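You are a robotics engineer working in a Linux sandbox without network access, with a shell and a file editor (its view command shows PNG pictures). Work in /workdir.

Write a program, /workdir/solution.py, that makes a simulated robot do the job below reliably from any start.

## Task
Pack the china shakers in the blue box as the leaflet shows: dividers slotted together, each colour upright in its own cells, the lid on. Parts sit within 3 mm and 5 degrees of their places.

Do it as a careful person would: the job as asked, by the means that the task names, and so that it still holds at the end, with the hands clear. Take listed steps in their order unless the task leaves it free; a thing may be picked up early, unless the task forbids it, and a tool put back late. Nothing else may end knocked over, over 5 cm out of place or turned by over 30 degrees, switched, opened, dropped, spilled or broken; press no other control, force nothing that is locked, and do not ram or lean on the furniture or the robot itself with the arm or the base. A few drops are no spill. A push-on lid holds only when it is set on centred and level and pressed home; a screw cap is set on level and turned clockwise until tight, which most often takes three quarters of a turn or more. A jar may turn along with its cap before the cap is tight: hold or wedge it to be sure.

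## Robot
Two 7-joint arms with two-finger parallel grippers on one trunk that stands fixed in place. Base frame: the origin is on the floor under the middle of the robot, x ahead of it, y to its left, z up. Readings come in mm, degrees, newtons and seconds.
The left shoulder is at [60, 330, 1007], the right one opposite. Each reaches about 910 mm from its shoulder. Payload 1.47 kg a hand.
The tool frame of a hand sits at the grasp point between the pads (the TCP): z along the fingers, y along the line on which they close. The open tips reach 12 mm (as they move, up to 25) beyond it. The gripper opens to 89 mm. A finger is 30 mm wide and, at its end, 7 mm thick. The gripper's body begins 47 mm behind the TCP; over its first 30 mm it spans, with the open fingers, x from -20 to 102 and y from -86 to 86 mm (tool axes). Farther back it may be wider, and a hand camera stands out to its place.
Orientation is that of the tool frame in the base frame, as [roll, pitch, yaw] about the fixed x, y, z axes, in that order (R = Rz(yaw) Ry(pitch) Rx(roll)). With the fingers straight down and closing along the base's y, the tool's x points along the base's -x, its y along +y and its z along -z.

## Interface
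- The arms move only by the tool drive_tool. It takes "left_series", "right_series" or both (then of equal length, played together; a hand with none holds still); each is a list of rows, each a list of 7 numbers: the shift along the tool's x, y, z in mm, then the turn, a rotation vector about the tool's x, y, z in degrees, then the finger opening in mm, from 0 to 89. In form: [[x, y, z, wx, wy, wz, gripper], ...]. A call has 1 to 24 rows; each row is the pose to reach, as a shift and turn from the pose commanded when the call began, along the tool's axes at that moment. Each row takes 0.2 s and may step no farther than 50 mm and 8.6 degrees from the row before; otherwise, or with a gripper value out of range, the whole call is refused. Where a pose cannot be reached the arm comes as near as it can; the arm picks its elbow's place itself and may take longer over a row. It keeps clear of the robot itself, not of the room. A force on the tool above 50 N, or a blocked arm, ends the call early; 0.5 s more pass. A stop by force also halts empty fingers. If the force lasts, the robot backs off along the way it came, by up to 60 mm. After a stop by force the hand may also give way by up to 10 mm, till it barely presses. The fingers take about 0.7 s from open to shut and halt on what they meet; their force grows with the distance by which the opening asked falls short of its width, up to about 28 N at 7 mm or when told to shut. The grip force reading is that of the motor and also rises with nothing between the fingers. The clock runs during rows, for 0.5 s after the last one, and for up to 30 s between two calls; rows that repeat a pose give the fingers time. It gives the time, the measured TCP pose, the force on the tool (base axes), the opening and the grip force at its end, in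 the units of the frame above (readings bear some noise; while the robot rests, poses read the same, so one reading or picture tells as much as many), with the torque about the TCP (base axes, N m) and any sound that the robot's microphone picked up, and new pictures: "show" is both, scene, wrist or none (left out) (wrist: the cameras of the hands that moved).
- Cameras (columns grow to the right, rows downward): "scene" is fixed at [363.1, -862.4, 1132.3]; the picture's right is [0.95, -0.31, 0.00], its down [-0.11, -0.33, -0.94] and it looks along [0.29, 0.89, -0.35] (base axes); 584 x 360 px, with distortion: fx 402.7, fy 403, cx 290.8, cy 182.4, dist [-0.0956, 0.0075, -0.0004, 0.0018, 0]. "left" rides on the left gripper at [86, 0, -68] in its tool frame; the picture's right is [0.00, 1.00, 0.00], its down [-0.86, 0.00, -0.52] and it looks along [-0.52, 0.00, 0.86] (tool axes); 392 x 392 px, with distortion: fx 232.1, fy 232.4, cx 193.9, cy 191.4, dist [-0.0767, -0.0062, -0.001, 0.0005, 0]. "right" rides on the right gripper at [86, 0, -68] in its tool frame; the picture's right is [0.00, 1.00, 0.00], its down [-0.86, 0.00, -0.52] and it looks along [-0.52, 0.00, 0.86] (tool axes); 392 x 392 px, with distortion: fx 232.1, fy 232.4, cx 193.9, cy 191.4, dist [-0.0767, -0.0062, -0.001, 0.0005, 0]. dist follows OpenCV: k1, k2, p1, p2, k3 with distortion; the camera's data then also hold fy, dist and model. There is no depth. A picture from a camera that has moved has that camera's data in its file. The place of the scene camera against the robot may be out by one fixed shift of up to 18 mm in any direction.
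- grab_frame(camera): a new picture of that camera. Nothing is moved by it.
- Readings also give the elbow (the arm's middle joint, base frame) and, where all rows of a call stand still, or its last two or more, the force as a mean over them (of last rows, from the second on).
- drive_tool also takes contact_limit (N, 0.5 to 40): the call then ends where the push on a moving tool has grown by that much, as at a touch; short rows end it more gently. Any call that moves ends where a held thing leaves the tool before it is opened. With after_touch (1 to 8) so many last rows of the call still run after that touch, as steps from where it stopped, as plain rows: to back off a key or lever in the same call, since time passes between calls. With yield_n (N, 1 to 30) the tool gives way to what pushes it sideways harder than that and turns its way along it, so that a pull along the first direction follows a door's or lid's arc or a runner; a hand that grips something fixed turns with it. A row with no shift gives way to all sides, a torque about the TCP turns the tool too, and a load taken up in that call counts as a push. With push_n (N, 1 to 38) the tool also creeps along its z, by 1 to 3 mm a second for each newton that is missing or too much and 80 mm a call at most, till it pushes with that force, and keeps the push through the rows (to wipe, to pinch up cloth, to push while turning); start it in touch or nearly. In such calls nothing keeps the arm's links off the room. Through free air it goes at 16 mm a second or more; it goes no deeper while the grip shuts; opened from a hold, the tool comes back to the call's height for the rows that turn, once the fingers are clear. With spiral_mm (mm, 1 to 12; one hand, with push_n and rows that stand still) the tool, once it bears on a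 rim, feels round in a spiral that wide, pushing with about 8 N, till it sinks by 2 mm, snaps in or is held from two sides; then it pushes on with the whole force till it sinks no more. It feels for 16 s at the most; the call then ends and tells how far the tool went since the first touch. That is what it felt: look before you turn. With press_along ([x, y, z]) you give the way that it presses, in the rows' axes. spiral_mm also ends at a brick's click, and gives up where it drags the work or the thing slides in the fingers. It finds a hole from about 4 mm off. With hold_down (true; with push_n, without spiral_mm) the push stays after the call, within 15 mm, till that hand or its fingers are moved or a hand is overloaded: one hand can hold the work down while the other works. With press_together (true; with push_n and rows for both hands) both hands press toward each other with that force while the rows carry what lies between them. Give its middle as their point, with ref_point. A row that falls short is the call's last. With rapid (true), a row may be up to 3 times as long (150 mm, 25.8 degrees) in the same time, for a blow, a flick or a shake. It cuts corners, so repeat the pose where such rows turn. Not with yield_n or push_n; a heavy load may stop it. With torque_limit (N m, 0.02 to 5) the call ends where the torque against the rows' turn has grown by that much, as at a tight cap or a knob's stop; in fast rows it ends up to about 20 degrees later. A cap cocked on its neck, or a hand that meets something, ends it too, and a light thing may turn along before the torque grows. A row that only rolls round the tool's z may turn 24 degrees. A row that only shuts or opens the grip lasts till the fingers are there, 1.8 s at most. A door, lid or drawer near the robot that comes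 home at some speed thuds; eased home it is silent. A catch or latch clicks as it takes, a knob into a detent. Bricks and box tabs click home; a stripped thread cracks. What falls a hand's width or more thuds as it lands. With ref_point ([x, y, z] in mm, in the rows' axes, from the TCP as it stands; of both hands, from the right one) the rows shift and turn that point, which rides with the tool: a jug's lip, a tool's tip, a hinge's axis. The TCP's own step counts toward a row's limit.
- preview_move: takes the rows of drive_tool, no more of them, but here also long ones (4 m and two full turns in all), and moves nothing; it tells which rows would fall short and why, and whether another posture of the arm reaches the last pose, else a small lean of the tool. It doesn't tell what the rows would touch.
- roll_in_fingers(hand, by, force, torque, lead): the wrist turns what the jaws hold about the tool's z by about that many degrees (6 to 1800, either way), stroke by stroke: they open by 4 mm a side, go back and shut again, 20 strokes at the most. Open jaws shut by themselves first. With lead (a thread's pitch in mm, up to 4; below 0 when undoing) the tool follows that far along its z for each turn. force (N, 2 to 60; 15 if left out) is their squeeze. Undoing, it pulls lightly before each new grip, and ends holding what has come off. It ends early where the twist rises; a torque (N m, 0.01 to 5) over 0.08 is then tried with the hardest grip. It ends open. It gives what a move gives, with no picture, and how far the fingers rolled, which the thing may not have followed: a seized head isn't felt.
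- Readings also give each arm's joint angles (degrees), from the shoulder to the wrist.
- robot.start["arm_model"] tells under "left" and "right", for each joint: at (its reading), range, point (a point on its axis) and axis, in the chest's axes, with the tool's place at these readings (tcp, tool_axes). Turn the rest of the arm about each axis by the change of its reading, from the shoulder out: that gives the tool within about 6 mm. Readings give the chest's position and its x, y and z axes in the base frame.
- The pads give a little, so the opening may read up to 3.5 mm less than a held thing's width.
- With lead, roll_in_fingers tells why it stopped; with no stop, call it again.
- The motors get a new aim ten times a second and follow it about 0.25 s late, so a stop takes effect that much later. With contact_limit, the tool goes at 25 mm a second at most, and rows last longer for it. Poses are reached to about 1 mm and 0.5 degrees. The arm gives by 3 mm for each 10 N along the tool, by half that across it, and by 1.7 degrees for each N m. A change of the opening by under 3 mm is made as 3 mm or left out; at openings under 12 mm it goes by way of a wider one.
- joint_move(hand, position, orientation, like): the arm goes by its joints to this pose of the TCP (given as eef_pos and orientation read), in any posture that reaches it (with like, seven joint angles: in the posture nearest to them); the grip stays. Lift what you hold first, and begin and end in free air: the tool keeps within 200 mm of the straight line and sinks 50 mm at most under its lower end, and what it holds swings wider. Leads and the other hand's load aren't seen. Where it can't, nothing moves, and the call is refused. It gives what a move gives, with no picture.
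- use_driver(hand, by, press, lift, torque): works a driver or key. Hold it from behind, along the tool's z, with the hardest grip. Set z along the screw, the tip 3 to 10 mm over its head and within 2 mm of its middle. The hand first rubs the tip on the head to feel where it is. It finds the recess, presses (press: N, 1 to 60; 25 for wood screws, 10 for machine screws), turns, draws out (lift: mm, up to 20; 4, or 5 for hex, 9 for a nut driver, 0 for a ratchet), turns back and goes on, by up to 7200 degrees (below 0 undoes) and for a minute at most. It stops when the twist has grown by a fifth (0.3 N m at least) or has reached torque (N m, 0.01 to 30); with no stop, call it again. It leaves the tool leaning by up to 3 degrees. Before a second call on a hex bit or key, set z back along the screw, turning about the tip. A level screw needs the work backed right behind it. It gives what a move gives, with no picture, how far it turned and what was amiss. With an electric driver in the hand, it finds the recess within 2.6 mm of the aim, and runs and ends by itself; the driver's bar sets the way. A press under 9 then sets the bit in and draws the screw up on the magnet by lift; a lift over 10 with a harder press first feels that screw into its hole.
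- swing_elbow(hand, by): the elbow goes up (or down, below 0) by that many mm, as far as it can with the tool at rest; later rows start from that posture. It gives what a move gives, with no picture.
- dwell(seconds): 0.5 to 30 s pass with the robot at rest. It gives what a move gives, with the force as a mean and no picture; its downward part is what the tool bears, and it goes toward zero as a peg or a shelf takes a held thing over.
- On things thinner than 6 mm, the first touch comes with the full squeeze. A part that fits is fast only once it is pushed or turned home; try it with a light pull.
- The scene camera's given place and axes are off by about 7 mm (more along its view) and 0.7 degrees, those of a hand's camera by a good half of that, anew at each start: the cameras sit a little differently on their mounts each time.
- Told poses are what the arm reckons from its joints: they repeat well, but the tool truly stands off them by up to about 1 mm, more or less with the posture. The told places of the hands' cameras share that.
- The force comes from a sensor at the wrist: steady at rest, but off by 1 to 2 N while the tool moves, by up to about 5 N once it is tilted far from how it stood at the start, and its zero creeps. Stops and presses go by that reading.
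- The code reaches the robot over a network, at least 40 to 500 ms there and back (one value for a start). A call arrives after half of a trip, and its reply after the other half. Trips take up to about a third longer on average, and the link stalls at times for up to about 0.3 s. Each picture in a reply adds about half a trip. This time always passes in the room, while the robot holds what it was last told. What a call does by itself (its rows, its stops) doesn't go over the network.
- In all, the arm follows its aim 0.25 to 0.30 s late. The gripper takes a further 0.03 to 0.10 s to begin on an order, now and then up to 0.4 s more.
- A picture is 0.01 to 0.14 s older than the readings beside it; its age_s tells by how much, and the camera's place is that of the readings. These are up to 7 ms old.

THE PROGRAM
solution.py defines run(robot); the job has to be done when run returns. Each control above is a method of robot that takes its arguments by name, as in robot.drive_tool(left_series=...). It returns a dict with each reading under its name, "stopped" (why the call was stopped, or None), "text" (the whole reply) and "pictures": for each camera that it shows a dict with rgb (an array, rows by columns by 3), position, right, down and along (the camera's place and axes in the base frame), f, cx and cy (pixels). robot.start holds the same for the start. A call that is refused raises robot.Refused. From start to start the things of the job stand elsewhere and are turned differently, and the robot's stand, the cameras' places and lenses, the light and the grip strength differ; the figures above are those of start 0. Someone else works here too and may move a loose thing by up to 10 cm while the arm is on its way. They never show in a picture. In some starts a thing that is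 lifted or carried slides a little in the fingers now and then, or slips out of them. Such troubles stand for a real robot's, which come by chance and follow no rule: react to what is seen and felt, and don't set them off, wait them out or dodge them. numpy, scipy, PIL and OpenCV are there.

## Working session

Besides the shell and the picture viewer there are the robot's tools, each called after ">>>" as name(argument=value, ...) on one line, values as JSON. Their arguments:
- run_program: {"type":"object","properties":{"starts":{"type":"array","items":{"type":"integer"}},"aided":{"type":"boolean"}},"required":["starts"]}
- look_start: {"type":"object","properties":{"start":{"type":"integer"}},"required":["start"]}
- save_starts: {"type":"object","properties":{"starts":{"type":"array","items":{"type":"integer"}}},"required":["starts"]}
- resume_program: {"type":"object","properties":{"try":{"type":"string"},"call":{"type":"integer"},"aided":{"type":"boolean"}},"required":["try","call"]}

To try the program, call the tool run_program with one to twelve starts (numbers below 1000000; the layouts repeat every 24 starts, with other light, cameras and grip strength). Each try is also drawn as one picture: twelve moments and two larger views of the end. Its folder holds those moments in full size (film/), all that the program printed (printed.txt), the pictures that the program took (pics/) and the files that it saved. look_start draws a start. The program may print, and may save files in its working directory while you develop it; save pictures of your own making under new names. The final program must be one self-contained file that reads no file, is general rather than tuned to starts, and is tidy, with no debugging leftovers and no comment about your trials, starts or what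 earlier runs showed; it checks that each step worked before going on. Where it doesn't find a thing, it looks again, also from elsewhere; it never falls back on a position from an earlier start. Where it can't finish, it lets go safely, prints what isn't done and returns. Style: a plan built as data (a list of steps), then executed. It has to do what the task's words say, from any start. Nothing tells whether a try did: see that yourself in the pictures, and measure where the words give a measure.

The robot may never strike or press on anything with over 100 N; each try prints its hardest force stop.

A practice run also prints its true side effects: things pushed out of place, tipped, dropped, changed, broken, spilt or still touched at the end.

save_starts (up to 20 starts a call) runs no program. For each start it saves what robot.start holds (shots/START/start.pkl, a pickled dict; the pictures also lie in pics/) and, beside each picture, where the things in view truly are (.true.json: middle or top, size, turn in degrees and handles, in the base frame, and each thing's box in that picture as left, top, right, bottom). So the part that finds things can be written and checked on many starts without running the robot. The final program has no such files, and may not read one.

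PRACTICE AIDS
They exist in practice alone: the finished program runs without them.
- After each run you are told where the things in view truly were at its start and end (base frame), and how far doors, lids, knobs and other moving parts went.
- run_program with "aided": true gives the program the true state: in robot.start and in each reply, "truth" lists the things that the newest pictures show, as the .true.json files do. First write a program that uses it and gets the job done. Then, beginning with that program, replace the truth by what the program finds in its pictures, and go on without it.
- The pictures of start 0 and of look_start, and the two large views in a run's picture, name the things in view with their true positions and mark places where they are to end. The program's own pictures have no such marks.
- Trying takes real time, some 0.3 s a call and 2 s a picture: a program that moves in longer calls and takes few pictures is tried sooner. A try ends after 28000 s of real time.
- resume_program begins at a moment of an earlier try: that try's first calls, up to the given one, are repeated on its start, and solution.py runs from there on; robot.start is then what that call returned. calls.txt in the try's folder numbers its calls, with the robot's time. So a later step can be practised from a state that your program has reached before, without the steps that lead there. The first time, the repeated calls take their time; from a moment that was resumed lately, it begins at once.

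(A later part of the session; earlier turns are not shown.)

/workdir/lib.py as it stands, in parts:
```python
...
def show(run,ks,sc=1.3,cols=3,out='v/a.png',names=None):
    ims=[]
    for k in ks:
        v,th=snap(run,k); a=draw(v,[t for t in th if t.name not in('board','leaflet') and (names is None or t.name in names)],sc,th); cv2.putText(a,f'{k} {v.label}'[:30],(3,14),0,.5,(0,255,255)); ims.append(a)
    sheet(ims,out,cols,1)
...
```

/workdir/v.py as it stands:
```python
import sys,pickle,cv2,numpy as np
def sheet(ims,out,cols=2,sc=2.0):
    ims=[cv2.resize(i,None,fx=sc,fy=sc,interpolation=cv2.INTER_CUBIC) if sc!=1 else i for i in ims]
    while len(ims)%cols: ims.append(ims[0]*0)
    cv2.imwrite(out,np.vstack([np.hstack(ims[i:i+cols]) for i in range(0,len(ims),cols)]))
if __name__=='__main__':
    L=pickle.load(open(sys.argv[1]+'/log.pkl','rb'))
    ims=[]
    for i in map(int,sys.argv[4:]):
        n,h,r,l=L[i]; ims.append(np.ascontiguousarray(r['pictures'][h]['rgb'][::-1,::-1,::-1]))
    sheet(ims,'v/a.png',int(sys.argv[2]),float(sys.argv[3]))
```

```bash
cd /workdir; sed -n 300,340p dev/p8_bench.py; sed -n 1,30p dev/p9_moves.py; cat dev/p3_hand.py dev/p5_fit.py
```

```text
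            for thing in kept:
                thing.pose = self.box.pose @ inv(old_box.pose) @ thing.pose
            self.things += kept
            old_box = self.box
            self.find_parts(begun)
            LOG('stock', least_gain, len(self.views), {name: self.missing(name) for name in COUNTS if self.missing(name)}, self.hands[0].reply['t'])
            if not any(map(self.missing, COUNTS)):
                break
        if not self.all('box'):
            self.things = kept + [old_box] * bool(old_box)
            raise Trouble('the box is not to be seen')
        self.clips = self.clips or [Thing('clips', thing.pose, Blocks([slab(thing.shape.high[0, 0], 5, 0, 14)]))
                                    for thing in self.all(*DIVIDERS)]

    def find_box(self, hand):
        """Find the box near where it was."""
        before = self.box.pose
        for spins in ((hand.spin(hand.pose),), (-70, 70)):
            views = self.look_at(hand, self.box.middle, spins, 330)
            guesses = box_guesses(Plan(views, before[:2, 3] - 260, before[:2, 3] + 260, 4.0)) if views else []
            for box in guesses:
                loads = [hand.load] * bool(hand.load)
                fit({box: ON_TABLE}, views, loads, (10, 6, 3, 2))
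                share, count = support(box, views[-1:], loads)
                LOG('find_box', xyyaw(box.pose), share, count)
                if share > 0.5 and count > 60:
                    self.place_box(box.pose @ turn(z=180 * (box.pose[:3, 1] @ before[:3, 1] < 0)))
                    return
        raise Trouble('the box is no longer where it was')

    def measure_box(self, views):
        """Correct the box's place by close pictures; tells whether it is still there."""
        box = self.box.at(self.box.pose)
        others = [box] + [thing for thing in self.things if thing is not self.box]
        fit({box: doubt((5, 5, 1), (0.15, 0.15, 3))}, views, others, (8, 5, 3, 2))
        share, count = support(box, views, others)
        LOG('measure_box', xyyaw(box.pose) - xyyaw(self.box.pose), round(share, 2), count, TRUTH(box), view=views[-1])
        if share < 0.5 or count < 30:
            return False
        self.place_box(box.pose)
        return True


# --------------------------------------------------------------------------
# Choosing grasps and places
# --------------------------------------------------------------------------

# A way to hold a part: the tool's pose in the part's frame, the part's width there, and the opening to come with.
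Grasp = namedtuple('Grasp', 'pose width opening cost')

# How a kind of part is handled: its grasps; the turns that leave it as it is; by how many degrees the fingers may
# be off when they shut, and the point along them about which it then tips; how freely a picture may shift it
# between them; how far over its place it is lined up, and how far of that it goes into the box; the force that
# presses it home; and how near it has to come.
Handling = namedtuple('Handling', 'grasps turns give pivot play hover depth press tolerance')

# A part to be taken by a hand, the way to come at it, and where it is to go.
Move = namedtuple('Move', 'cost hand part grasp approach goal')
Approach = namedtuple('Approach', 'turn give')
NO_MOVE = Move(np.inf, *[None] * 5)


def pinch(point, lean, depth, width, room, cost=0.0):
    """The fingers reach `depth` beyond the point, leaning about the line on which they shut."""
    pose = shift(*point) @ turn(y=lean) @ FINGERS_DOWN @ shift(z=depth - tip_depth(width))
    return Grasp(pose, width, width + 2 * room, cost)


def head_grasps(shape):
    deep = [(lean, 13 - abs(lean) / 6, 0) for lean in range(-24, 25, 6)]
    shallow = [(lean, 8 - abs(lean) / 15, 1.5) for lean in range(-60, 61, 6)]


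# --------------------------------------------------------------------------
# The hands
# --------------------------------------------------------------------------

FINGERS_DOWN = turn(x=180)
PINCH, WRIST_BEHIND, WRIST_OFFSET, ARM_SPAN = 18.0, 247.0, 76.0, 641.0
MAX_SPIN, MAX_LEAN, MAX_INWARD = 155.0, 61.0, 48.0


def tool_pose(position, yaw, lean=(0, 0)):
    """Fingers down, camera towards `yaw`, then tipped so that they point towards `lean` (x, y degrees)."""
    return shift(*position) @ turn(lean[1], -lean[0]) @ turn(z=yaw) @ FINGERS_DOWN


def lean_of(pose):
    x, y, _ = turn_of(tipping(-pose[:3, 2]))
    return np.array([-y, x])


def yaw_of(poses):
    return np.degrees(np.arctan2(poses[..., 1, 0] + poses[..., 0, 1], poses[..., 0, 0] - poses[..., 1, 1]))


def drawn_up(pose, distance):
    """The tool's pose farther up, but not moved along the line on which the fingers shut."""
    across = pose[:3, 1]
    return shift(*distance * unit(UP - across * across[2])) @ pose


def tip_depth(gap):
    """How far the finger tips reach beyond the TCP."""
    return np.sqrt(55.0 ** 2 - (gap / 2 - 9) ** 2) - 30


def gripper_parts(gap):
    """The gripper as six-sided bodies in the tool frame: fingers and housing first, then the rest."""
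    def body(low, high):
        return np.array([(xs[i], ys[j], z) for i in (0, 1) for j in (0, 1) for xs, ys, z in (low, high)], float)

    g, tip = gap / 2, tip_depth(gap)
    finger = [corners((-15, g, tip - 10), (15, g + 7, tip)),
              corners((-15, g, tip - 46), (15, g + 14, tip - 10)),
              body(((-14, 14), (g + 1, g + 17), tip - 42), ((-14, 14), (min(g + 1, 30), g + 53 - g / 6), tip - 72)),
              corners((-10, 45, tip - 90), (10, g + 53 - g / 6, tip - 72))]
    housing = body(((-21, 31), (-54, 54), -47), ((-38, 38), (-52, 52), -155))
    return finger + [part * (1, -1, 1) for part in finger] + [housing], [
        corners((72, -16, -103), (112, 16, -66)), corners((-57, -20, -123), (-30, 20, -83)),
        body(((70, 90), (-6, 6), -90), ((30, 50), (-6, 6), -130)), corners((-40, -50, -290), (40, 50, -155))]


@functools.lru_cache(None)
def gripper_skin(gap):
    near, rest = gripper_parts(gap)
    return np.vstack([hull_points(part, 6 if part[:, 2].max() > -30 else 16) for part in near + rest])


class Hand:
    """One arm with its gripper and camera."""

    def __init__(self, robot, side, balance):
        self.robot, self.side, self.balance = robot, side, balance
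        start = robot.start
        chest = frame(np.array(start['chest axes']).T, start['chest position'])
        self.shoulder = apply(chest, start['arm_model'][side]['point'][0])
        self.sense = np.sign(start['arm_model'][side]['axis'][0][2])
        self.bias, self.offset, self.fix = np.zeros(3), np.zeros(3), np.eye(4)
        self.read(start)
        self.order = min(self.gap, 89.0)
        self.lens = Lens(start['pictures'][side])
        self.load = self.grip = self.first_grip = self.origin = None

    def read(self, reply):
        side = self.side
        axes = Rotation.from_euler('xyz', reply[side + '_orientation'], degrees=True).as_matrix()
        self.told = frame(axes, reply[side + '_eef_pos'] + self.bias)
        self.gap = reply[side + '_finger_gap']
        self.force = np.array(reply[side + '_ft_force'])  # dbg
        self.elbow = np.array(reply[side + '_elbow'])
        self.wound_up = abs(reply[side + '_joint angles'][2]) > 55
        self.reply = reply

    @property
    def pose(self):
        return shift(*self.offset) @ self.told

    # The camera

    def open_field(self):
        """Where the gripper does not block the camera's picture."""
        field = np.ones(self.lens.size, np.uint8)

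        def paint(body, value):
            pixels = self.lens.project(apply(inv(MOUNT @ self.fix), hull_points(body, 8)))
            cv2.fillConvexPoly(field, cv2.convexHull(pixels[pixels[:, 0] > -999].round().astype(np.int32)), value)

        for part in gripper_parts(np.clip(self.gap, 0, 89))[0]:
            paint(part, 0)
        field = cv2.erode(field, np.ones((9, 9), np.uint8), borderValue=0)
        if self.gap > 2:
            paint(corners((-88, -3.2, 12), (-28, 3.2, 12.1)), 1)
        return field.astype(np.float32)

    def nudge(self, change):
        """Correct the camera's place on its mount, and the arm's place in the room."""
        self.fix = self.fix @ shift(*change[:3]) @ turn(*change[3:6])
        self.offset = self.offset + change[6:]

    def look(self):
        """Take a picture; from then on the tool's place is reckoned as the camera's is."""
        view = View(self, self.robot.grab_frame(camera=self.side)['pictures'][self.side])
        told = view.told @ inv(MOUNT)
        self.bias, self.told = self.bias + told[:3, 3] - self.told[:3, 3], told
        if self.load:
            self.load.pose = self.pose @ self.grip
        return view

    # Reach

    def over(self, heading, distance, height, spin=0.0, lean=0.0):
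        """A pose given from the shoulder, the fingers leaning away from it."""
        position = np.r_[self.shoulder[:2] + polar(heading, distance), TABLE + height]
        return tool_pose(position, heading + spin, polar(heading, lean))

    @property
    def rest(self):
        return self.over(12 * np.sign(self.shoulder[1]), 350, 310)

    def heading(self, poses):
        return bearing(poses[..., :3, 3] - self.shoulder)

    def wrist(self, poses):
        """Where the wrist's centre is with the arm as little stretched as it can be."""
        axis = poses[..., :3, 2]
        back = poses[..., :3, 3] - WRIST_BEHIND * axis
        home = self.shoulder - back
        return back + WRIST_OFFSET * unit(home - axis * (home * axis).sum(-1, keepdims=True))

    def slack(self, poses):
        """Millimetres of reach to spare."""
        return ARM_SPAN - norm(self.wrist(poses) - self.shoulder, axis=-1)

    def spin(self, poses):
        """The tool's yaw against the arm's own direction: about what the last joint has to turn."""
        return wrap(yaw_of(poses) - self.heading(poses))

    def strain(self, poses):
        """How awkward the poses are for the arm; endless where it cannot take them."""
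        slack, spin = self.slack(poses), np.abs(self.spin(poses))
        lean = np.degrees(np.arccos(np.clip(-poses[..., 2, 2], -1, 1)))
        cost = (lean / 15) ** 2 + (spin / 110) ** 4 + np.maximum(12 - slack, 0) / 4
        own_side = -np.sign(self.shoulder[1]) * self.heading(poses) < MAX_INWARD
        in_reach = (slack > -5) & (slack < ARM_SPAN - 230)
        return np.where(own_side & in_reach & (spin < MAX_SPIN) & (lean < MAX_LEAN), cost, np.inf)

    def leant(self, pose, angle, pivot=PINCH):
        """The pose with the fingers turned away from the shoulder, about a point so far along them."""
        return about(apply(pose, pivot * UP), turn(*polar(self.heading(pose) - 90, angle))) @ pose

    def eased(self, pose, pivot=PINCH):
        """The pose, leant as far as it takes to reach it."""
        poses = (self.leant(pose, angle, pivot) for angle in np.arange(0, 50, 0.5))
        return next((leant for leant in poses if self.slack(leant) > -4), pose)

    def aimed(self, point, spin, distance):
        """A pose from which the camera sees the point."""
        heading = bearing(point - self.shoulder)
        sight = apply(MOUNT, distance * unit(np.array([0, -0.2, 1])))
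        leans = sorted(range(-32, 41, 4), key=lambda lean: abs(lean - 12))
        for lean, back in [(lean, 0) for lean in leans] + [(40, back) for back in range(20, 400, 20)]:
            pose = tool_pose((0, 0, 0), heading + spin, polar(heading, lean))
            pose = shift(*-polar(heading, back)) @ shift(*point - apply(pose, sight)) @ pose
            if 10 < self.slack(pose) < ARM_SPAN - 250:
                break
        return pose

    def skin(self, pose, gap):
        """Points all over the gripper and the wrist."""
        ball = unit(hull_points(corners((-1, -1, -1), (1, 1, 1)), 1))
        return np.vstack([apply(pose, gripper_skin(round(gap))), self.wrist(pose) + 60 * ball])

    # Moving

    def way(self, start, goal, step=48.0):
        """Poses along a straight line, turning the way that the last joint allows."""
        ends = [np.r_[pose[:3, 3], lean_of(pose), self.spin(pose) + self.heading(pose)] for pose in (start, goal)]
        change = ends[1] - ends[0]
        if abs(wrap(change[5])) < 20:
            change[5] = wrap(change[5])
        count = int(np.ceil(max(norm(change[:3]) / step, norm(change[3:]) / min(6.8, step / 2), 1)))
        states = ends[0] + np.outer(np.arange(1, count + 1) / count, change)
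        return [tool_pose(state[:3], state[5], state[3:5]) for state in states]

    def route(self, goals, step=48.0):
        """Poses by way of the goals, with a halt at each so that no corner is cut."""
        return [pose for a, b in zip([self.pose, *goals], goals) for pose in self.way(a, b, step) + [b]]

    def rows(self, start, poses):
        steps = [inv(start) @ pose for pose in poses]
        return [[float(value) for value in (*step[:3, 3], *turn_of(step), self.order)] for step in steps]

    def drive(self, poses, **options):
        """Play the poses; tells why the arm was stopped, if it was."""
        start = self.pose
        while poses:
            count = min(len(poses), 24)
            while count > 1 and max(apart(start, pose)[1] for pose in poses[:count]) > 165:
                count -= 1
            self.read(self.robot.drive_tool(**{self.side + '_series': self.rows(start, poses[:count])}, **options))
            if self.reply['stopped']:
                return self.reply['stopped']
            start, poses = poses[count - 1], poses[count:]
            if poses and (apart(start, self.pose)[0] > 10 or apart(start, self.pose)[1] > 5):
                return 'fell short'
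        return None

    def move(self, *goals, step=48.0, **options):
        """Go by way of the goals, and check the arrival."""
        stopped = self.drive(self.route(goals, step), **options)
        if not stopped and apart(self.pose, goals[-1])[0] > 3:
            stopped = self.drive(self.route(goals[-1:], step), **options)
        distance, angle = apart(self.pose, goals[-1])
        if stopped or distance > 6 or angle > 3:
            why = stopped or f'{distance:.0f} mm and {angle:.0f} degrees off'
            raise Trouble(f'the {self.side} hand did not arrive ({why})')

    def open_to(self, gap):
        self.order = float(gap)
        self.drive([self.pose])

    def raise_elbow(self):
        """Swing the elbow back up if it has wandered to the side."""
        aside = (self.elbow - self.shoulder)[:2] @ polar(self.heading(self.pose) + 90)
        if abs(aside) > 70:
            self.read(self.robot.swing_elbow(hand=self.side, by=100))

    def repose(self, goal):
        """Go to a pose by the joints, into the plain elbow-up posture."""
        like = [self.sense * self.heading(goal), 10, 0, 95, 0, 75, -self.sense * self.spin(goal)]
        angles = Rotation.from_matrix(goal[:3, :3]).as_euler('xyz', degrees=True)
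        try:
            self.read(self.robot.joint_move(hand=self.side, position=goal[:3, 3].tolist(), orientation=angles.tolist(),
                                            like=[float(angle) for angle in like]))
        except self.robot.Refused:
            LOG('repose refused')
            self.move(goal)


# --------------------------------------------------------------------------
# Fitting shapes to pictures
# --------------------------------------------------------------------------

# For each kind of edge: the tone on its inner side, whether that side is as a rule the lighter (1) or the darker (-1)
# one, and how much the edge counts where it is not.
EDGES = {'rim': ('pale', 1, 0.1), 'crest': ('wood', 1, 0.1), 'card': ('wood', -1, 0.1), 'top': ('wood', 0, 0),
         'finger': ('black', -1, 0.1), 'black': ('black', -1, 0.6),
         **{tone: (tone, 0, 0) for tone in ('navy', 'tab', 'red', 'yellow', 'blue', 'green', 'white')}}

# A shaker's glaze mirrors its surroundings for about so many mm inside its outline.
GLAZE = 4.0

# A black shaker only looks dark from so many pixels inside its outline on.
SHEEN = 1.2

# What its gold band has more and less of than the glaze: red, green and blue.
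GOLD = np.array([1.0, 0.4, -1.4])

Trace = namedtuple('Trace', 'thing view points normals places scores')


class Thing:
    def __init__(self, name, pose, shape=None):
        self.name, self.shape, self.pose = name, shape or SHAPES[name], pose
        self.packed = None

    @property
    def middle(self):
        return apply(self.pose, self.shape.middle)

    @property
    def tilt(self):
        return angle_between(self.pose[:3, 2], UP)

    def at(self, pose):
        return Thing(self.name, pose, self.shape)

    def skin(self, spacing=8):
        return apply(self.pose, self.shape.skin(spacing))

    def distance(self, points):
        return self.shape.distance(apply(inv(self.pose), points))

    def hides(self, points, eye):
        rays = unit(points - eye)
        hidden = norm(np.cross(rays, self.middle - eye), axis=1) < self.shape.radius
        if hidden.any():
            back = inv(self.pose)
            hidden[hidden] = self.shape.hides(apply(back, points[hidden]), apply(back, eye))
        return hidden

    def nudge(self, twist):
        self.pose = shift(*twist[:3]) @ about(self.middle, turn(*twist[3:])) @ self.pose


def visible(points, view, others):
    seen = view.shows(points)
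    for other in others:
        if seen.any():
            seen[seen] = ~other.hides(points[seen], view.eye)
    return seen


def trace(thing, view, others, reach):
    """The three likeliest edges across each point of the thing's outline, within `reach` pixels."""
    outline = thing.shape.outline(apply(inv(thing.pose), view.eye))
    seen = np.ones(len(outline.points), bool)
    if others is not None:
        seen = visible(apply(thing.pose, outline.points), view, [other for other in others if other is not thing])
    if seen.sum() < 6:
        return None
    points, tangents, inward, kinds = (part[seen] for part in outline)
    pixels, along, into = (view.project(apply(thing.pose, points + step)) for step in (0, tangents / 2, inward / 2))
    along = unit(along - pixels)
    normals = along[:, ::-1] * (1, -1)
    normals *= np.where((normals * (into - pixels)).sum(1, keepdims=True) < 0, -1, 1)
    offsets = np.arange(-reach - 3, reach + 3.1, 0.5)
    grid = (pixels[:, None, None] + normals[:, None, None] * offsets[:, None, None]
            + along[:, None, None] * np.array([[-1], [0], [1]]))
    strips = sample(view.rgb, grid).mean(2)
    slopes = ndimage.gaussian_filter1d(strips, 1.3, axis=1, order=1)
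    contrast, lighter = norm(slopes, axis=2), slopes.sum(2)
    ridges = -ndimage.gaussian_filter1d(strips[kinds == 'band'] @ GOLD, 1.8, axis=1, order=2)
    contrast[kinds == 'band'] = 3 * np.maximum(ridges, 0)
    scores = contrast / (contrast + 4)
    scale = view.hand.lens.focal[0] / norm(thing.middle - view.eye)
    for kind in set(kinds) & set(EDGES):
        tone, sign, unlike = EDGES[kind]
        rows = kinds == kind
        depths = -2.5, -1.5, 1, 2, max(GLAZE * scale * (kind in SHAKERS), 2)
        shares = [view.tone(tone, grid[rows, :, 1] + depth * normals[rows, None]) for depth in depths]
        inner, outer = np.max(shares[2:], 0), np.min(shares[:2], 0)
        scores[rows] *= 0.15 + 0.85 * inner
        scores[rows] *= np.where(sign * lighter[rows] > 0, 1, unlike) if sign else 1 - 0.6 * outer
    scores *= (contrast > np.roll(contrast, 1, 1)) & (contrast >= np.roll(contrast, -1, 1)) & (np.abs(offsets) <= reach)
    best = np.argsort(-scores, axis=1)[:, :3]
    before, peak, after = (np.take_along_axis(np.roll(contrast, k, 1), best, 1) for k in (1, 0, -1))
    sheen = SHEEN * (kinds == 'black')[:, None] * (np.take_along_axis(lighter, best, 1) < 0)
    between = np.clip((after - before) / np.maximum(2 * peak - before - after, 1e-6), -1, 1) / 4
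    exact = offsets[best] + between - sheen
    return Trace(thing, view, points, normals, (normals * pixels).sum(1, keepdims=True) + exact,
                 np.take_along_axis(scores, best, 1))


def misses(found, spread):
    """For each point of a trace, the way in pixels to its edge, and that edge's weight."""
    pixels = found.view.project(apply(found.thing.pose, found.points))
    ways = found.places - (found.normals * pixels).sum(1, keepdims=True)
    weights = found.scores / (1 + (ways / spread) ** 2) ** 2
    best = weights.argmax(1)[:, None]
    return np.take_along_axis(ways, best, 1)[:, 0], np.take_along_axis(weights, best, 1)[:, 0]


def levers(found):
    """How each point's place across its edge changes with the thing's pose and with the camera's."""
    pose, camera = found.thing.pose, found.view.pose
    points = apply(inv(camera) @ pose, found.points)
    moved = found.view.hand.lens.project(points + 0.1 * np.vstack([np.zeros(3), np.eye(3)])[:, None])
    slope = ((moved[1:] - moved[0]) * found.normals).sum(-1).T / 0.1
    own = slope @ camera[:3, :3].T
    return (np.hstack([own, np.radians(np.cross(apply(pose, found.points) - found.thing.middle, own))]),
            -np.hstack([slope, np.radians(np.cross(points, slope)), own * (found.thing.name != 'fingers')]))


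def finger_marks(gap):
    """Edges of the wide open or shut fingers: they tell where the camera sits on its hand."""
    x, y, z = np.eye(3)
    lines = [((15, 2, 22.75), (15, 5.5, 22.75), -z), ((15, 6.07, 8), (15, 6.07, 21), -y),
             ((15, 7.5, 5.25), (15, 11.3, 5.25), -z), ((15, 11.77, -12), (15, 11.77, 4), -y)]
    if gap > 45:
        lines = [((-10, 0.16, 11), (10, 0.16, 11), y), ((15, 2.5, 10.65), (15, 6.5, 10.65), -z),
                 ((15, 7.56, -3), (15, 7.56, 10), -y), ((-15, 0.27, -25), (-15, 0.27, 5), y)]
    out = y * gap / 2 * (gap > 45)
    return Blocks([((0, 0, 50), (1, 1, 51))],
                  [((start + out) * mirror, (end + out) * mirror, inward * mirror, x, 0 * x, 'finger')
                   for start, end, inward in lines for mirror in ((1, 1, 1), (1, -1, 1))], 1.0)


def doubt(shifts, turns, axes=np.eye(3), pivot=(0, 0, 0)):
    """The stiffness of a pose that may be out by about so many mm along, and degrees about, axes through the pivot."""
    lever = np.eye(6)
    lever[:3, 3:] = np.radians(np.cross(np.eye(3), pivot)).T
    blocks = [axes @ np.diag(np.array(sizes, float) ** -2) @ axes.T for sizes in (shifts, turns)]
    return lever.T @ block_diag(*blocks) @ lever


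ON_TABLE = doubt((20, 20, 0.5), (0.01, 0.01, 10))
LEVEL = doubt((10, 10, 5), (0.01, 0.01, 5))
LOOSE = doubt((20, 20, 10), (10, 10, 10))
LYING = doubt((10, 10, 0.2), (10, 10, 10))
AT_REST = doubt((5, 5, 0.7), (0.5, 0.5, 3))
MEASURED = doubt((1, 1, 0.7), (0.3, 0.3, 0.5))
CAMERA = block_diag(doubt((4, 4, 4), (0.5, 0.5, 0.5)), np.eye(3) / 1.5 ** 2)


def fit(freedom, views, others=(), reaches=(6, 3, 2), hands=()):
    """Move things, each as its doubt allows, and the cameras of `hands`, till outlines lie on edges."""
    movers = {**freedom, **{hand: CAMERA for hand in hands}}
    stiffness = block_diag(*movers.values())
    ends = np.cumsum([len(block) for block in movers.values()])
    slots = {mover: np.arange(end - len(movers[mover]), end) for mover, end in zip(movers, ends)}
    moved = np.zeros(len(stiffness))
    for hand in hands:
        moved[slots[hand]] = np.r_[hand.fix[:3, 3], turn_of(hand.fix), hand.offset]
    for reach in reaches:
        traces = [trace(thing, view, others, reach) for thing in freedom for view in views]
        traces += [trace(Thing('fingers', view.tool, finger_marks(view.gap)), view, None, reach)
                   for view in views if view.hand in hands and not 1 < view.gap < 88]
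        traces = [found for found in traces if found]
        for spread in (reach, 0.7 * reach, 0.5 * reach, 0.5 * reach):
            normal, pull = stiffness.copy(), -stiffness @ moved
            for found in traces:
                ways, weights = misses(found, spread)
                weights = weights * min(1.0, np.sqrt(40 / len(ways)))
                parts = [(slots[mover], lever) for mover, lever in zip((found.thing, found.view.hand), levers(found))
                         if mover in slots]
                index, lever = (np.hstack(part) for part in zip(*parts))
                normal[np.ix_(index, index)] += lever.T @ (lever * weights[:, None])
                pull[index] += lever.T @ (ways * weights)
            step = np.linalg.solve(normal, pull)
            moved += step
            for mover in movers:
                mover.nudge(step[slots[mover]])


def filling(thing, views, others=()):
    """The share of a shaker's side that shows its colour."""
    core = thing.middle + 0.7 * (thing.skin(10) - thing.middle)
    rest = [other for other in others if other is not thing]
    tones = np.concatenate([view.tone_at(thing.name, core[visible(core, view, rest)]) for view in views])
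    return tones.mean() if len(tones) else 0.0


def support(thing, views, others=()):
    """The share of the thing's outline that lies on fitting edges, and the number of points that tell so."""
    traces = [trace(thing, view, others, 2) for view in views]
    weights = np.concatenate([misses(found, 1.8)[1] for found in traces if found] or [[]])
    return (np.minimum(weights / 0.4, 1).mean() if len(weights) else 0.0), len(weights)


def even_support(thing, view):
    """Like `support`, but the few edges across a slim thing count as much as the many along it."""
    found = trace(thing, view, (), 2)
    if not found:
        return 0.0
    shares, weights = np.minimum(misses(found, 1.8)[1] / 0.4, 1), found.normals ** 2
    return ((shares @ weights + 1) / (weights.sum(0) + 2)).mean()


def locate(thing, freedom, views, others, reaches=(4, 3, 2)):
    """Fit a thing from where it is thought to be and from all round there, and take the best fit."""
    others = [other for other in others if other is not thing]
    offsets = [(0, 0)] + [polar(angle, 4) @ inv(np.eye(2) + freedom[:2, :2]) for angle in range(0, 360, 60)]
    guesses = [thing.at(shift(*offset) @ thing.pose) for offset in offsets]
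    for guess in guesses:
        fit({guess: freedom}, views, others, reaches)
    merits = [support(guess, views, others)[0] - 0.008 * norm(guess.middle - thing.middle) for guess in guesses]
    thing.pose = guesses[np.argmax(merits)].pose
```

```bash
cd /workdir; grep -n "#10[0-9] \|#1[12][0-9] \|#13[0-5] " runs/025_start84/dbg.txt | head -5; awk 'NR>=1' runs/025_start84/dbg.txt | sed -n '/^#104 /,$p' | cut -c1-190 | head -70
```

```text
199:#100 see long divider [593. 91.8 764.2] 0 0.85 493 true[-1. -0.8 -0.2] t0 y0.1
201:#101 see short divider [555.1 440. 767.2] 1 0.78 412 true[-1.1 -1. 0.8] t0 y0.2
203:#102 see short divider [553.9 439.6 767.2] 1 0.79 102 true[0.1 -0.6 0.8] t0 y0.2
205:#103 see short divider [553.8 439.4 767.2] 1 0.66 109 true[0.2 -0.4 0.8] t0 y0.2
206:#104 see short divider [553.6 439.5 767.2] 1 0.49 107 true[0.4 -0.5 0.8] t0 y0.2
#104 see short divider [553.6 439.5 767.2] 1 0.49 107 true[0.4 -0.5 0.8] t0 y0.2
shut 2.7 3 [-0.1 0.2 0.5] [0.1 -0.2 0.1] F [0.4 0.3 0.1]
#105 grip short divider [-0. -0. 0.] [-0. -0. -0.] 0.31 true[-1.3 -0.3 1.6] t0 y0.1
inland [554.4 439.7] [554.4 439.7]
insert short divider (0, 0) lean [0.3 -0.1] spin 20 slack 119
#106 grip short divider [0.3 -0.5 -0.4] [0. -0.3 -0.6] 0.49 true[-1.2 -1.6 0.4] t1 y-0.4
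#107 measure_box [0.2 1.3 0.8 -0.] 1.0 225 true[-0.8 -1.6 -0.8] t0 y0.1
#108 grip short divider [-0. -1.1 -1.1] [-0.4 0.4 -0.6] 0.68 true[-0.8 -2.3 0.6] t1 y-0.9
#109 measure_box [0.2 0.2 0. 0.] 0.99 173 true[-1. -1.8 -0.8] t0 y0.1
miss [-0.3 0.4 0.7] [-0.3 -0.3 0.] TRUE[-0. -0.1 51.] t1
ease row 9 (left hand): F changed by as much [0.2 -0.2 9.5] 0.1 F [0.1 0.4 0.8] gap 2.7
touched -0.49
ease row 9 (left hand): F changed by as much [0.5 0. 17.8] 0.2 F [-0.2 0.3 0.9] gap 2.7
pressed -1.19 [-0.2 0.3 0.9] [-0.03, 0.03, -0.01]
#110 measure_box [-0.4 -1.1 -0.5 0.] 0.93 788 true[-0.6 -0.7 -0.2] t0 y0.1
#111 see short divider [616.9 141.6 763.9] 1 0.96 366 true[-0.9 -0.6 0.1] t0 y-0.3
PLACED short divider [0.3 -0.2 -0.3] [-0.2 -0.6 -0.6] 0.3 TRUE[-0. -0.1 0.] t0 1195.8
#112 see short divider [583.7 442.4 767.6] 2 0.77 436 true[-0.7 -0.4 0.4] t0 y0.1
clasp left short divider [583.7 442.4 767.6] 2 lean [-0.5 -1.6] spin 83 cost 12.2 1208.7
#113 see short divider [583.6 442.2 767.5] 2 0.35 102 true[-0.6 -0.2 0.5] t0 y0.5
TROUBLE the short divider is not where it should be
stock 22 13 {} 1298.9
#114 see short divider [583.6 442.4 766.9] 2 0.75 393 true[-0.6 -0.4 1.1] t0 y0.2
clasp left short divider [583.6 442.4 766.9] 2 lean [-0.1 -1.6] spin -97 cost 12.5 1346.6
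#115 see short divider [585.3 442.8 766.9] 2 0.67 102 true[-2.3 -0.8 1.1] t0 y0.2
#116 see short divider [585.5 443. 767.1] 2 0.53 114 true[-2.5 -1. 0.9] t0 y0.1
#117 see short divider [585.7 443. 767.4] 2 0.52 104 true[-2.7 -1. 0.6] t0 y0.1
shut 2.7 3 [-0. -0.3 -0.5] [0.2 -0.1 -0.2] F [-0.3 0.5 0.]
#118 grip short divider [0. -0. 0.] [0. 0. 0.] 0.29 true[-1.1 -1.5 1.2] t0 y0.3
inland [585.2 443.] [585.2 443.]
insert short divider (0, 0) lean [0.1 0.] spin 24 slack 100
#119 grip short divider [-0. -0.2 5.9] [-0. -0.3 -0.5] 0.37 true[-0.5 -0.6 6.5] t2 y-0.1
#120 measure_box [-0.1 1.2 -0.9 0.] 1.0 245 true[-0.7 -1.3 0.3] t0 y0.1
#121 grip short divider [-0.4 -0.7 -0.9] [-0.2 3.1 -0.9] 0.41 true[-0.1 -1.6 -0.1] t1 y-0.5
#122 measure_box [-0. 0.3 0.1 0.] 1.0 225 true[-0.7 -1.6 0.2] t0 y0.0
miss [0.6 -0.1 7.3] [-0.3 -3.6 0.6] TRUE[0. 0. 56.] t1
#123 grip short divider [-0.4 -0.4 -0.7] [-0.1 3.1 -0.] 0.42 true[-0.1 -1.5 0.1] t5 y0.1
#124 measure_box [0.1 -0. 0.1 0.] 1.0 210 true[-0.8 -1.6 0.1] t0 y0.0
miss [0.3 0. 0.] [0.5 -0.1 -1.1] TRUE[0. 1. 49.] t5
#125 grip short divider [-0.4 -0.2 -0.7] [0. 3.1 -0.5] 0.52 true[-0.3 -1.1 0.1] t5 y-0.4
#126 measure_box [0.2 0. -0.1 0.] 1.0 210 true[-1. -1.7 0.2] t0 y0.0
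miss [0.3 -0.5 0.1] [0.3 -0. 0.5] TRUE[0. 1. 49.] t5
ease row 8 (left hand): F changed by as much [0.3 0.6 8.7] 0.4 F [-0.1 0.9 -0.7] gap 2.7
touched 14.7
insert short divider (0, 0) lean [-3.2 -0.4] spin 23 slack 87
#127 grip short divider [-1.6 -0.7 -1.2] [-0.3 -5.4 0.1] 0.51 true[0.9 -1. -0.4] t5 y-0.2
#128 measure_box [-1.3 -1.1 -0. -0.4] 0.11 246 true[0.4 -0.6 71.3] t1 y-0.6
find_box [599. 243.2 740. 0.5] 0.16350733485202873 352
find_box [662.7 -1.3 740. 88.3] 0.23848664919473908 250
find_box [624. 110.9 740. 90.4] 0.23329062492599278 312
find_box [511. 87.4 740. 177.9] 0.2106008669554309 319
find_box [613.7 113.3 740. 136.6] 0.11701044066005067 284
find_box [547.8 175.4 740. 136.8] 0.08100240908912497 254
TROUBLE the box is no longer where it was
TROUBLE the left hand did not arrive (stopped in row 6 (left hand): the force on the tool changed by as much as was asked; the commanded pose now lies on the row's line, as far along as the 
TROUBLE the left hand did not arrive (stopped in row 7 (left hand): the force on the tool changed by as much as was asked; the commanded pose now lies on the row's line, as far along as the 
TROUBLE the left hand did not arrive (stopped in row 7 (left hand): the force on the tool changed by as much as was asked; the commanded pose now lies on the row's line, as far along as the 
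TROUBLE the left hand did not arrive (stopped in row 7 (left hand): the force on the tool changed by as much as was asked; the commanded pose now lies on the row's line, as far along as the 
TROUBLE the left hand did not arrive (stopped in row 6 (left hand): the force on the tool changed by as much as was asked; the commanded pose now lies on the row's line, as far along as the 
TROUBLE the left hand did not arrive (stopped in row 8 (left hand): the force on the tool changed by as much as was asked; the commanded pose now lies on the row's line, as far along as the 
TROUBLE the left hand did not arrive (stopped in row 7 (left hand): the force on the tool changed by as much as was asked; the commanded pose now lies on the row's line, as far along as the 
j3 [13.9 20.7 28.8 42.4 142.4]
cpu 264
```

```bash
cd /workdir; cat lib.py | head -90; cat dev/p6_shapes.py
```

```text
import pickle,glob,types,sys,time,cv2,numpy as np
from v import sheet
np.set_printoptions(precision=2,suppress=True,linewidth=200)
src=''.join(open(f).read() for f in sorted(glob.glob('/workdir/dev/p[0-9]*.py')))
open('/tmp/sol_all.py','w').write(src)
def LOG(*a,**k): pass
def TRUTH(p): return ""
PLACE=TRUTH
exec(compile(src,'/tmp/sol_all.py','exec'),globals())
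class Fake:
    def __init__(s,start): s.start=start
def load(run,start=None):
    L=pickle.load(open(f'/workdir/runs/{run}/log.pkl','rb'))
    st=L[0][2] if L[0][0]=='start' else pickle.load(open(f'/workdir/shots/{run.split("start")[1]}/start.pkl','rb'))
    sp=bare_spots(st['pictures']['scene']); H={s:Hand(Fake(st),s,Balance(sp)) for s in ('left','right')}
    V={}
    for k,s in enumerate(H): V[-1-k]=View(H[s],st['pictures'][s]); V[-1-k].name='start'
    for i,(n,h,r,l) in enumerate(L):
        if h is None: continue
        H[h].read(l); V[i]=View(H[h],r['pictures'][h]); V[i].name=n; V[i].truth=r.get('truth')
    return H,V,L
def bgr(v): return np.ascontiguousarray(v.rgb[...,::-1]).astype(np.uint8)
def truths(L):
    T={}
    for n,h,r,l in L:
        if n=='lift': break
        for t in r.get('truth') or []:
            c=np.array(t['centre']); k=T.setdefault(t['name'],[])
            if all(norm(c-np.array(u['centre']))>12 for u in k): k.append(t)
    return T
class Plot:
    def __init__(s,xr,yr,step=(.2,.2),n=700):
        s.xr,s.yr,s.n=xr,yr,n; s.im=np.full((n,n,3),255,np.uint8)
        for x in np.arange(np.ceil(xr[0]/step[0])*step[0],xr[1],step[0]):
            u=int(s.uv(x,0)[0]); s.im[:,u]=215; cv2.putText(s.im,f'{x:.3g}' if abs(x)>1e-6 else '0',(u+1,n-4),0,.35,(0,0,0))
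        for y in np.arange(np.ceil(yr[0]/step[1])*step[1],yr[1],step[1]):
            u=int(s.uv(0,y)[1]); s.im[min(u,n-1)]=215; cv2.putText(s.im,f'{y:.3g}' if abs(y)>1e-6 else '0',(1,u-2),0,.35,(0,0,0))
    def uv(s,x,y): return (x-s.xr[0])/(s.xr[1]-s.xr[0])*s.n,(s.yr[1]-y)/(s.yr[1]-s.yr[0])*s.n
    def dots(s,x,y,c,r=1):
        for u,v in zip(*s.uv(np.array(x),np.array(y))): cv2.circle(s.im,(int(u),int(v)),r,c,-1)
COL={'red':(0,0,255),'yellow':(0,200,220),'blue':(255,0,0),'green':(0,170,0),'white':(255,0,255),'black':(0,0,0),'cream':(220,220,0),'card':(20,70,140),'navy':(120,40,0),'wood':(100,170,255),'tab':(80,0,140),'table':(150,150,150)}
def tonemap(v):
    o=np.zeros((392,392,3))+60.
    for k in ('table','wood','card','tab','white','cream','black','navy','red','yellow','blue','green'):
        v.tone(k,np.zeros((1,2))); t=v.tones[k][...,None]/255; o=o*(1-t)+t*np.array(COL[k])
    return o.astype(np.uint8)
def draw(v,things,sc=3,others=(),im=None):
    a=cv2.resize(bgr(v),None,fx=sc,fy=sc,interpolation=cv2.INTER_CUBIC) if im is None else im
    for t in things:
        f=trace(t,v,others,2)
        if f:
            uv=v.project(apply(t.pose,f.points)); w=misses(f,1.8)[1]
            for p,x in zip(uv,w): cv2.circle(a,tuple(((p+.5)*sc*16-8).astype(int)),10 if sc<2.5 else 18,(0,255,0) if x>.3 else (0,0,255) if x<.1 else (0,255,255),-1,cv2.LINE_AA,4)
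    return a
def crop(v,things,pt,r,size=400,others=(),dots=True):
    c=v.project(np.array(pt,float)); rp=r*232/max(apply(inv(v.pose),pt)[2],30); sc=size/(2*rp)
    M=np.array([[sc,0,size/2-sc*c[0]],[0,sc,size/2-sc*c[1]]]); a=cv2.warpAffine(bgr(v),M,(size,size),flags=cv2.INTER_CUBIC)
    for t in things if dots else ():
        f=trace(t,v,others,2)
        if f:
            uv=v.project(apply(t.pose,f.points)); w=misses(f,1.8)[1]
            for p,x in zip(uv@M[:,:2].T+M[:,2],w): cv2.circle(a,tuple((p*16).astype(int)),18,(0,255,0) if x>.3 else (0,0,255) if x<.1 else (0,255,255),-1,cv2.LINE_AA,4)
    return a
def xyyaw(T): return np.r_[T[:3,3],bearing(T[:3,0])]
from scipy.spatial import cKDTree
def measure(make,params,jobs,free=None,rounds=(3,2,2,2),sig=3.0):
    """jobs: list of (freedom dict, views, hands, others, things using make)"""
    free=free or list(params)
    for reach in rounds:
        sh=make(**params); dsh=[make(**{**params,k:params[k]+0.01}) for k in free]
        N=np.eye(len(free))/sig**2; b=np.zeros(len(free)); res=[]
        for freedom,views,hands,others,using in jobs:
            for t in using: t.shape=sh
            fit(freedom,views,others,(reach,),hands)
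            movers=list(freedom)+list(hands); n=6*len(movers); P=len(free)
            A=np.zeros((n+P,n+P)); A[:n,:n]=np.diag(np.concatenate([freedom.get(m,MOUNT_DOUBT) for m in movers])**-2.); g=np.zeros(n+P)
            for t in using:
                for v in views:
                    f=trace(t,v,others,reach)
                    if not f: continue
                    w_,wt=misses(f,reach*.5); wt=wt*min(1,np.sqrt(40/len(wt))); lo,lc=levers(f); J=np.zeros((len(wt),n+P))
                    i=movers.index(t); J[:,6*i:6*i+6]=lo
                    if v.hand in movers: i=movers.index(v.hand); J[:,6*i:6*i+6]=lc
                    eye=apply(inv(t.pose),v.eye)
                    for k,s2 in enumerate(dsh):
                        pts=s2.edges[:,0] if isinstance(s2,Blocks) else s2.outline(eye).points
                        d,ix=cKDTree(pts).query(f.points); J[:,n+k]=np.where(d<.1,((pts[ix]-f.points)*lo[:,:3]).sum(1)/0.01,0)
                    A+=J.T@(J*wt[:,None]); g+=J.T@(w_*wt); res.append(w_[wt>.05])
            K=A[n:,:n]@inv(A[:n,:n]); N+=A[n:,n:]-K@A[:n,n:]; b+=g[n:]-K@g[:n]
        d=np.linalg.solve(N,b)


# --------------------------------------------------------------------------
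# The parts: each has its origin under its middle, x along its length and z up
# --------------------------------------------------------------------------

FLOOR, RIM, LEDGE, BOARD, PITCH = 4.0, 46.0, 26.0, 8.0, 49.0
LID_TOP, TAB_TOP = 46.7, 66.2


def slab(x, y, bottom, top):
    return (-x, -y, bottom), (x, y, top)


def walls(x, y, thickness, bottom, top):
    return [((-x, -y, bottom), (thickness - x, y, top)), ((x - thickness, -y, bottom), (x, y, top)),
            ((-x, -y, bottom), (x, thickness - y, top)), ((-x, y - thickness, bottom), (x, y, top))]


def box_shape():
    edges = face_edges(*slab(101.05, 77.05, 0, RIM), 2, 1, 'rim', silhouette=False)
    edges += face_edges(*slab(97.85, 73.85, 0, RIM), 2, 1, 'rim', silhouette=False, hole=True)
    edges += block_edges(*slab(104.7, 80.7, 0, LEDGE), 'navy')
    return Blocks(walls(101, 77, 3, 0, RIM) + walls(104.7, 80.7, 6, 0, LEDGE) + [slab(101, 77, 0, FLOOR)], edges)


def divider_shape(length, top_slots=()):
    """A strip of card; its crest is broken by the slots, and bevelled at them and at the ends."""
    x, y, z = np.eye(3)
    half = length / 2
    cuts = [(-half, 3)] + [(slot + side * 1.9, 2) for slot in top_slots for side in (-1, 1)] + [(half, 3)]
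    blocks, edges = [slab(half, 1.5, 3, 37), slab(half - 3, 1.5, 0, 37)], []

    def across(point):
        return point - y, point + y

    for (start, first), (end, last) in zip(cuts[::2], cuts[1::2]):
        blocks.append(((start + first, -1.5, 36), (end - last, 1.5, 40)))
        for side in (-y, y):
            ends = [1.5 * side + 40 * z + x * along for along in (start + 3, end - 3)]
            edges += [(*ends, -side, z, side, 'top'), (*ends, -side, z, -side, 'crest')]
        for along, bevel, out in ((start, first, -x), (end, last, x)):
            corner, slope, kind = along * x + 40 * z, unit(z + out), 'top' if abs(along) == half else 'crest'
            upper, lower = across(corner - bevel * out), across(corner - bevel * z)
            edges += [(*upper, -out, z, slope, kind), (*upper, -out, out - z, 0 * x, 'crest'),
                      (*lower, z - out, slope, out, kind), (*lower, z - out, out, out - z, 'crest')]
    for out in (-x, x):
        edges.append((*across(half * out + 3 * z), z - out, out + 0.1 * z, 0 * x, 'top'))
    for side in (-y, y):
        edges.append((1.5 * side - x * (half - 3), 1.5 * side + x * (half - 3), z, side, -z, 'card'))
        for end in (-x, x):
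            ends = [1.5 * side + half * end + z * height for height in (3, 37)]
            edges += [(*ends, -end, side, end, 'card'), (*ends, -side, end, side, 'card')]
    return Blocks(blocks, edges, 3.0)


def lid_shape():
    tab = slab(6.3, 21.2, LID_TOP, TAB_TOP)
    edges = block_edges(*slab(105, 81, 0, LID_TOP), 'navy') + block_edges(*tab, 'tab')
    edges += face_edges(*slab(92.85, 68.85, 0, LID_TOP), 2, 1, 'navy', silhouette=False, hole=True)
    return Blocks(walls(105, 81, 12, LID_TOP - 2, LID_TOP) + walls(105, 81, 3, 0, LID_TOP) + [tab], edges,
                  clear=[slab(105, 81, 0, LID_TOP)])


LEAFLET = Blocks([((-212, 0, -150), (212, 306, 0))], face_edges((-212, 0, 0), (212, 306, 0), 2, 1, 'white', False), 8.0)
PLANK = Blocks([slab(133.3, 129.4, 0, BOARD)], block_edges(*slab(133.3, 129.4, 0, BOARD), 'top'), 8.0)
BOX = box_shape()
LID = lid_shape()
CREASES = {'red': [33.5], 'yellow': [26.5], 'green': [25]}
DIVIDERS = {'long divider': divider_shape(194, (-PITCH, 0, PITCH)), 'short divider': divider_shape(146)}
SHAKERS = {name: Turned(name, profile, 53.0, CREASES.get(name, ())) for name, profile in {
    'red': [(0, 18.3), (33.5, 18.7), (42, 11.5), (53, 11.9), (58.5, 11.5), (62, 9)],
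    'yellow': [(0, 15.3), (8, 18.6), (26.5, 18.7), (44, 12.7), (53, 13.7), (59, 12.8), (62, 10.4)],
    'blue': [(0, 18.7), (5.3, 18.9), (7.2, 14.8), (48, 11.6), (53, 11.8), (58.3, 11.5), (62, 9)],
    'green': [(0, 12), (12, 18.2), (25, 17.8), (43, 10.2), (53, 11), (58.5, 10.5), (62, 8)],
    'white': [(0, 18.5), (5.2, 19), (7.2, 15.1), (53, 14.8), (58.5, 14.2), (62, 12)],
    'black': [(0, 16.2), (19, 19.4), (43.5, 15.2), (53, 15.7), (58.5, 15.2), (62, 12.4)]}.items()}
SHAPES = {'leaflet': LEAFLET, 'board': PLANK, 'box': BOX, 'lid': LID, **DIVIDERS, **SHAKERS}
```

```bash
cd /workdir; sed -n 90,140p lib.py; export OMP_NUM_THREADS=1; python3 -c "
from lib import *
show('025_start84',[112,113,115,116,117,118,119,121,123],1.3,3,names=['short divider'])
"
```

```text
        d=np.linalg.solve(N,b)
        for k,x in zip(free,d): params[k]=float(params[k]+x)
    print({k:round(v,2) for k,v in params.items()},'sd',np.sqrt(np.diag(inv(N))),'rms',np.concatenate(res).std())
    return params
def fixes(H): return ' '.join(f'{h.side[0]}{np.r_[h.fix[:3,3],turn_of(h.fix)]}' for h in H.values())
def rv(v,T,o,ex,ey,xr,yr,sc,grid=10,gam=1):
    xs=np.arange(xr[0],xr[1],1/sc);ys=np.arange(yr[1],yr[0],-1/sc);X,Y=np.meshgrid(xs,ys)
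    uv=v.project(apply(T,np.array(o)+X[...,None]*np.array(ex)+Y[...,None]*np.array(ey))).astype(np.float32)
    im=cv2.remap((255*(bgr(v)/255)**gam).astype(np.uint8),uv,None,cv2.INTER_CUBIC); o=im.copy()
    for x in range(int(np.ceil(xr[0]/grid))*grid,int(xr[1]),grid): u=int(round((x-xr[0])*sc)); o[:,u]=(0,255,255); cv2.putText(im,str(x),(u,10),0,.33,(0,255,255))
    for y in range(int(np.floor(yr[1]/grid))*grid,int(yr[0]),-grid): u=int(round((yr[1]-y)*sc)); o[u]=(0,255,255); cv2.putText(im,str(y),(0,u),0,.33,(0,255,255))
    return cv2.addWeighted(im,.8,o,.2,0)
FR=(20,20,1,.1,.1,10)
def calib(run):
    H,V,L=load(run); T=truths(L); t=T['blue shaker box'][0]; ref=shift(*t['centre'][:2],740)@turn(z=t['yaw'])
    for h in H.values():
        box=Thing('box',BOX,ref); vs=[v for v in V.values() if v.hand is h and v.name!='lift' and (norm(v.eye-box.middle)<420 or v.name=='start')]
        fit({box:FR},vs,reaches=(12,8,5,3,2),hands=[h])
        if len(vs)>3:
            for v in V.values():
                if v.hand is h: v.told=shift(*ref[:3,3]-box.pose[:3,3])@v.told
    return H,V,L,T,Thing('box',BOX,ref)
def cal(run):
    import os
    f=f'/tmp/cal_{run}.pkl'
    if not os.path.exists(f):
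        H,V,L,T,box=calib(run); pickle.dump(({s:h.fix for s,h in H.items()},{i:v.told for i,v in V.items()},box.pose),open(f,'wb'))
    H,V,L=load(run); fx,told,bp=pickle.load(open(f,'rb'))
    for s in H: H[s].fix=fx[s]
    for i in V: V[i].told=told[i]
    return H,V,L,truths(L),Thing('box',bp)
RUNS=[f'010_start{n}' for n in range(24,36)]
def survey(V): return [v for v in V.values() if v.name in('survey','box','start')]

def bench_of(run):
    H,V,L,T,box=cal(run); b=Bench(Fake(L[0][2])); b.hands=list(H.values()); b.views=survey(V); b.table=Table(b.hands,b.hands[0].balance.spots)
    for v in b.views: b.table.add(v)
    return b,T
def tr(T,name):
    return [t for k in T if k.startswith(name) and 'box' not in k for t in T[k]]
def stocked(run):
    b,T=bench_of(run); b.things=[Thing(n,p) for n,p in pickle.load(open(f'/tmp/things_{run}.pkl','rb'))]
    return b,T
def planview(b,extra=(),size=520):
    P=Plot((-560,760),(300,1000),(100,100),size); P.uv=lambda y,x:((760-y)/1320*size*1.6,(1000-x)/1320*size*1.6)
    P.im=np.full((int(size*1.6*700/1320),int(size*1.6),3),255,np.uint8)
    g=GRID[b.table.top.depth(GRID)>0]; P.dots(g[:,1],g[:,0],(215,215,215),3)
    for t in sorted(b.things,key=lambda t:t.name!='board'):
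        s=t.skin(6); P.dots(s[:,1],s[:,0],COL.get(t.name,{'board':(150,200,255),'box':(200,100,0),'lid':(100,50,0)}.get(t.name,(60,90,140))),1)
    for t in extra: s=t.skin(12); P.dots(s[:,1],s[:,0],(255,0,255),0)
    return P.im
```

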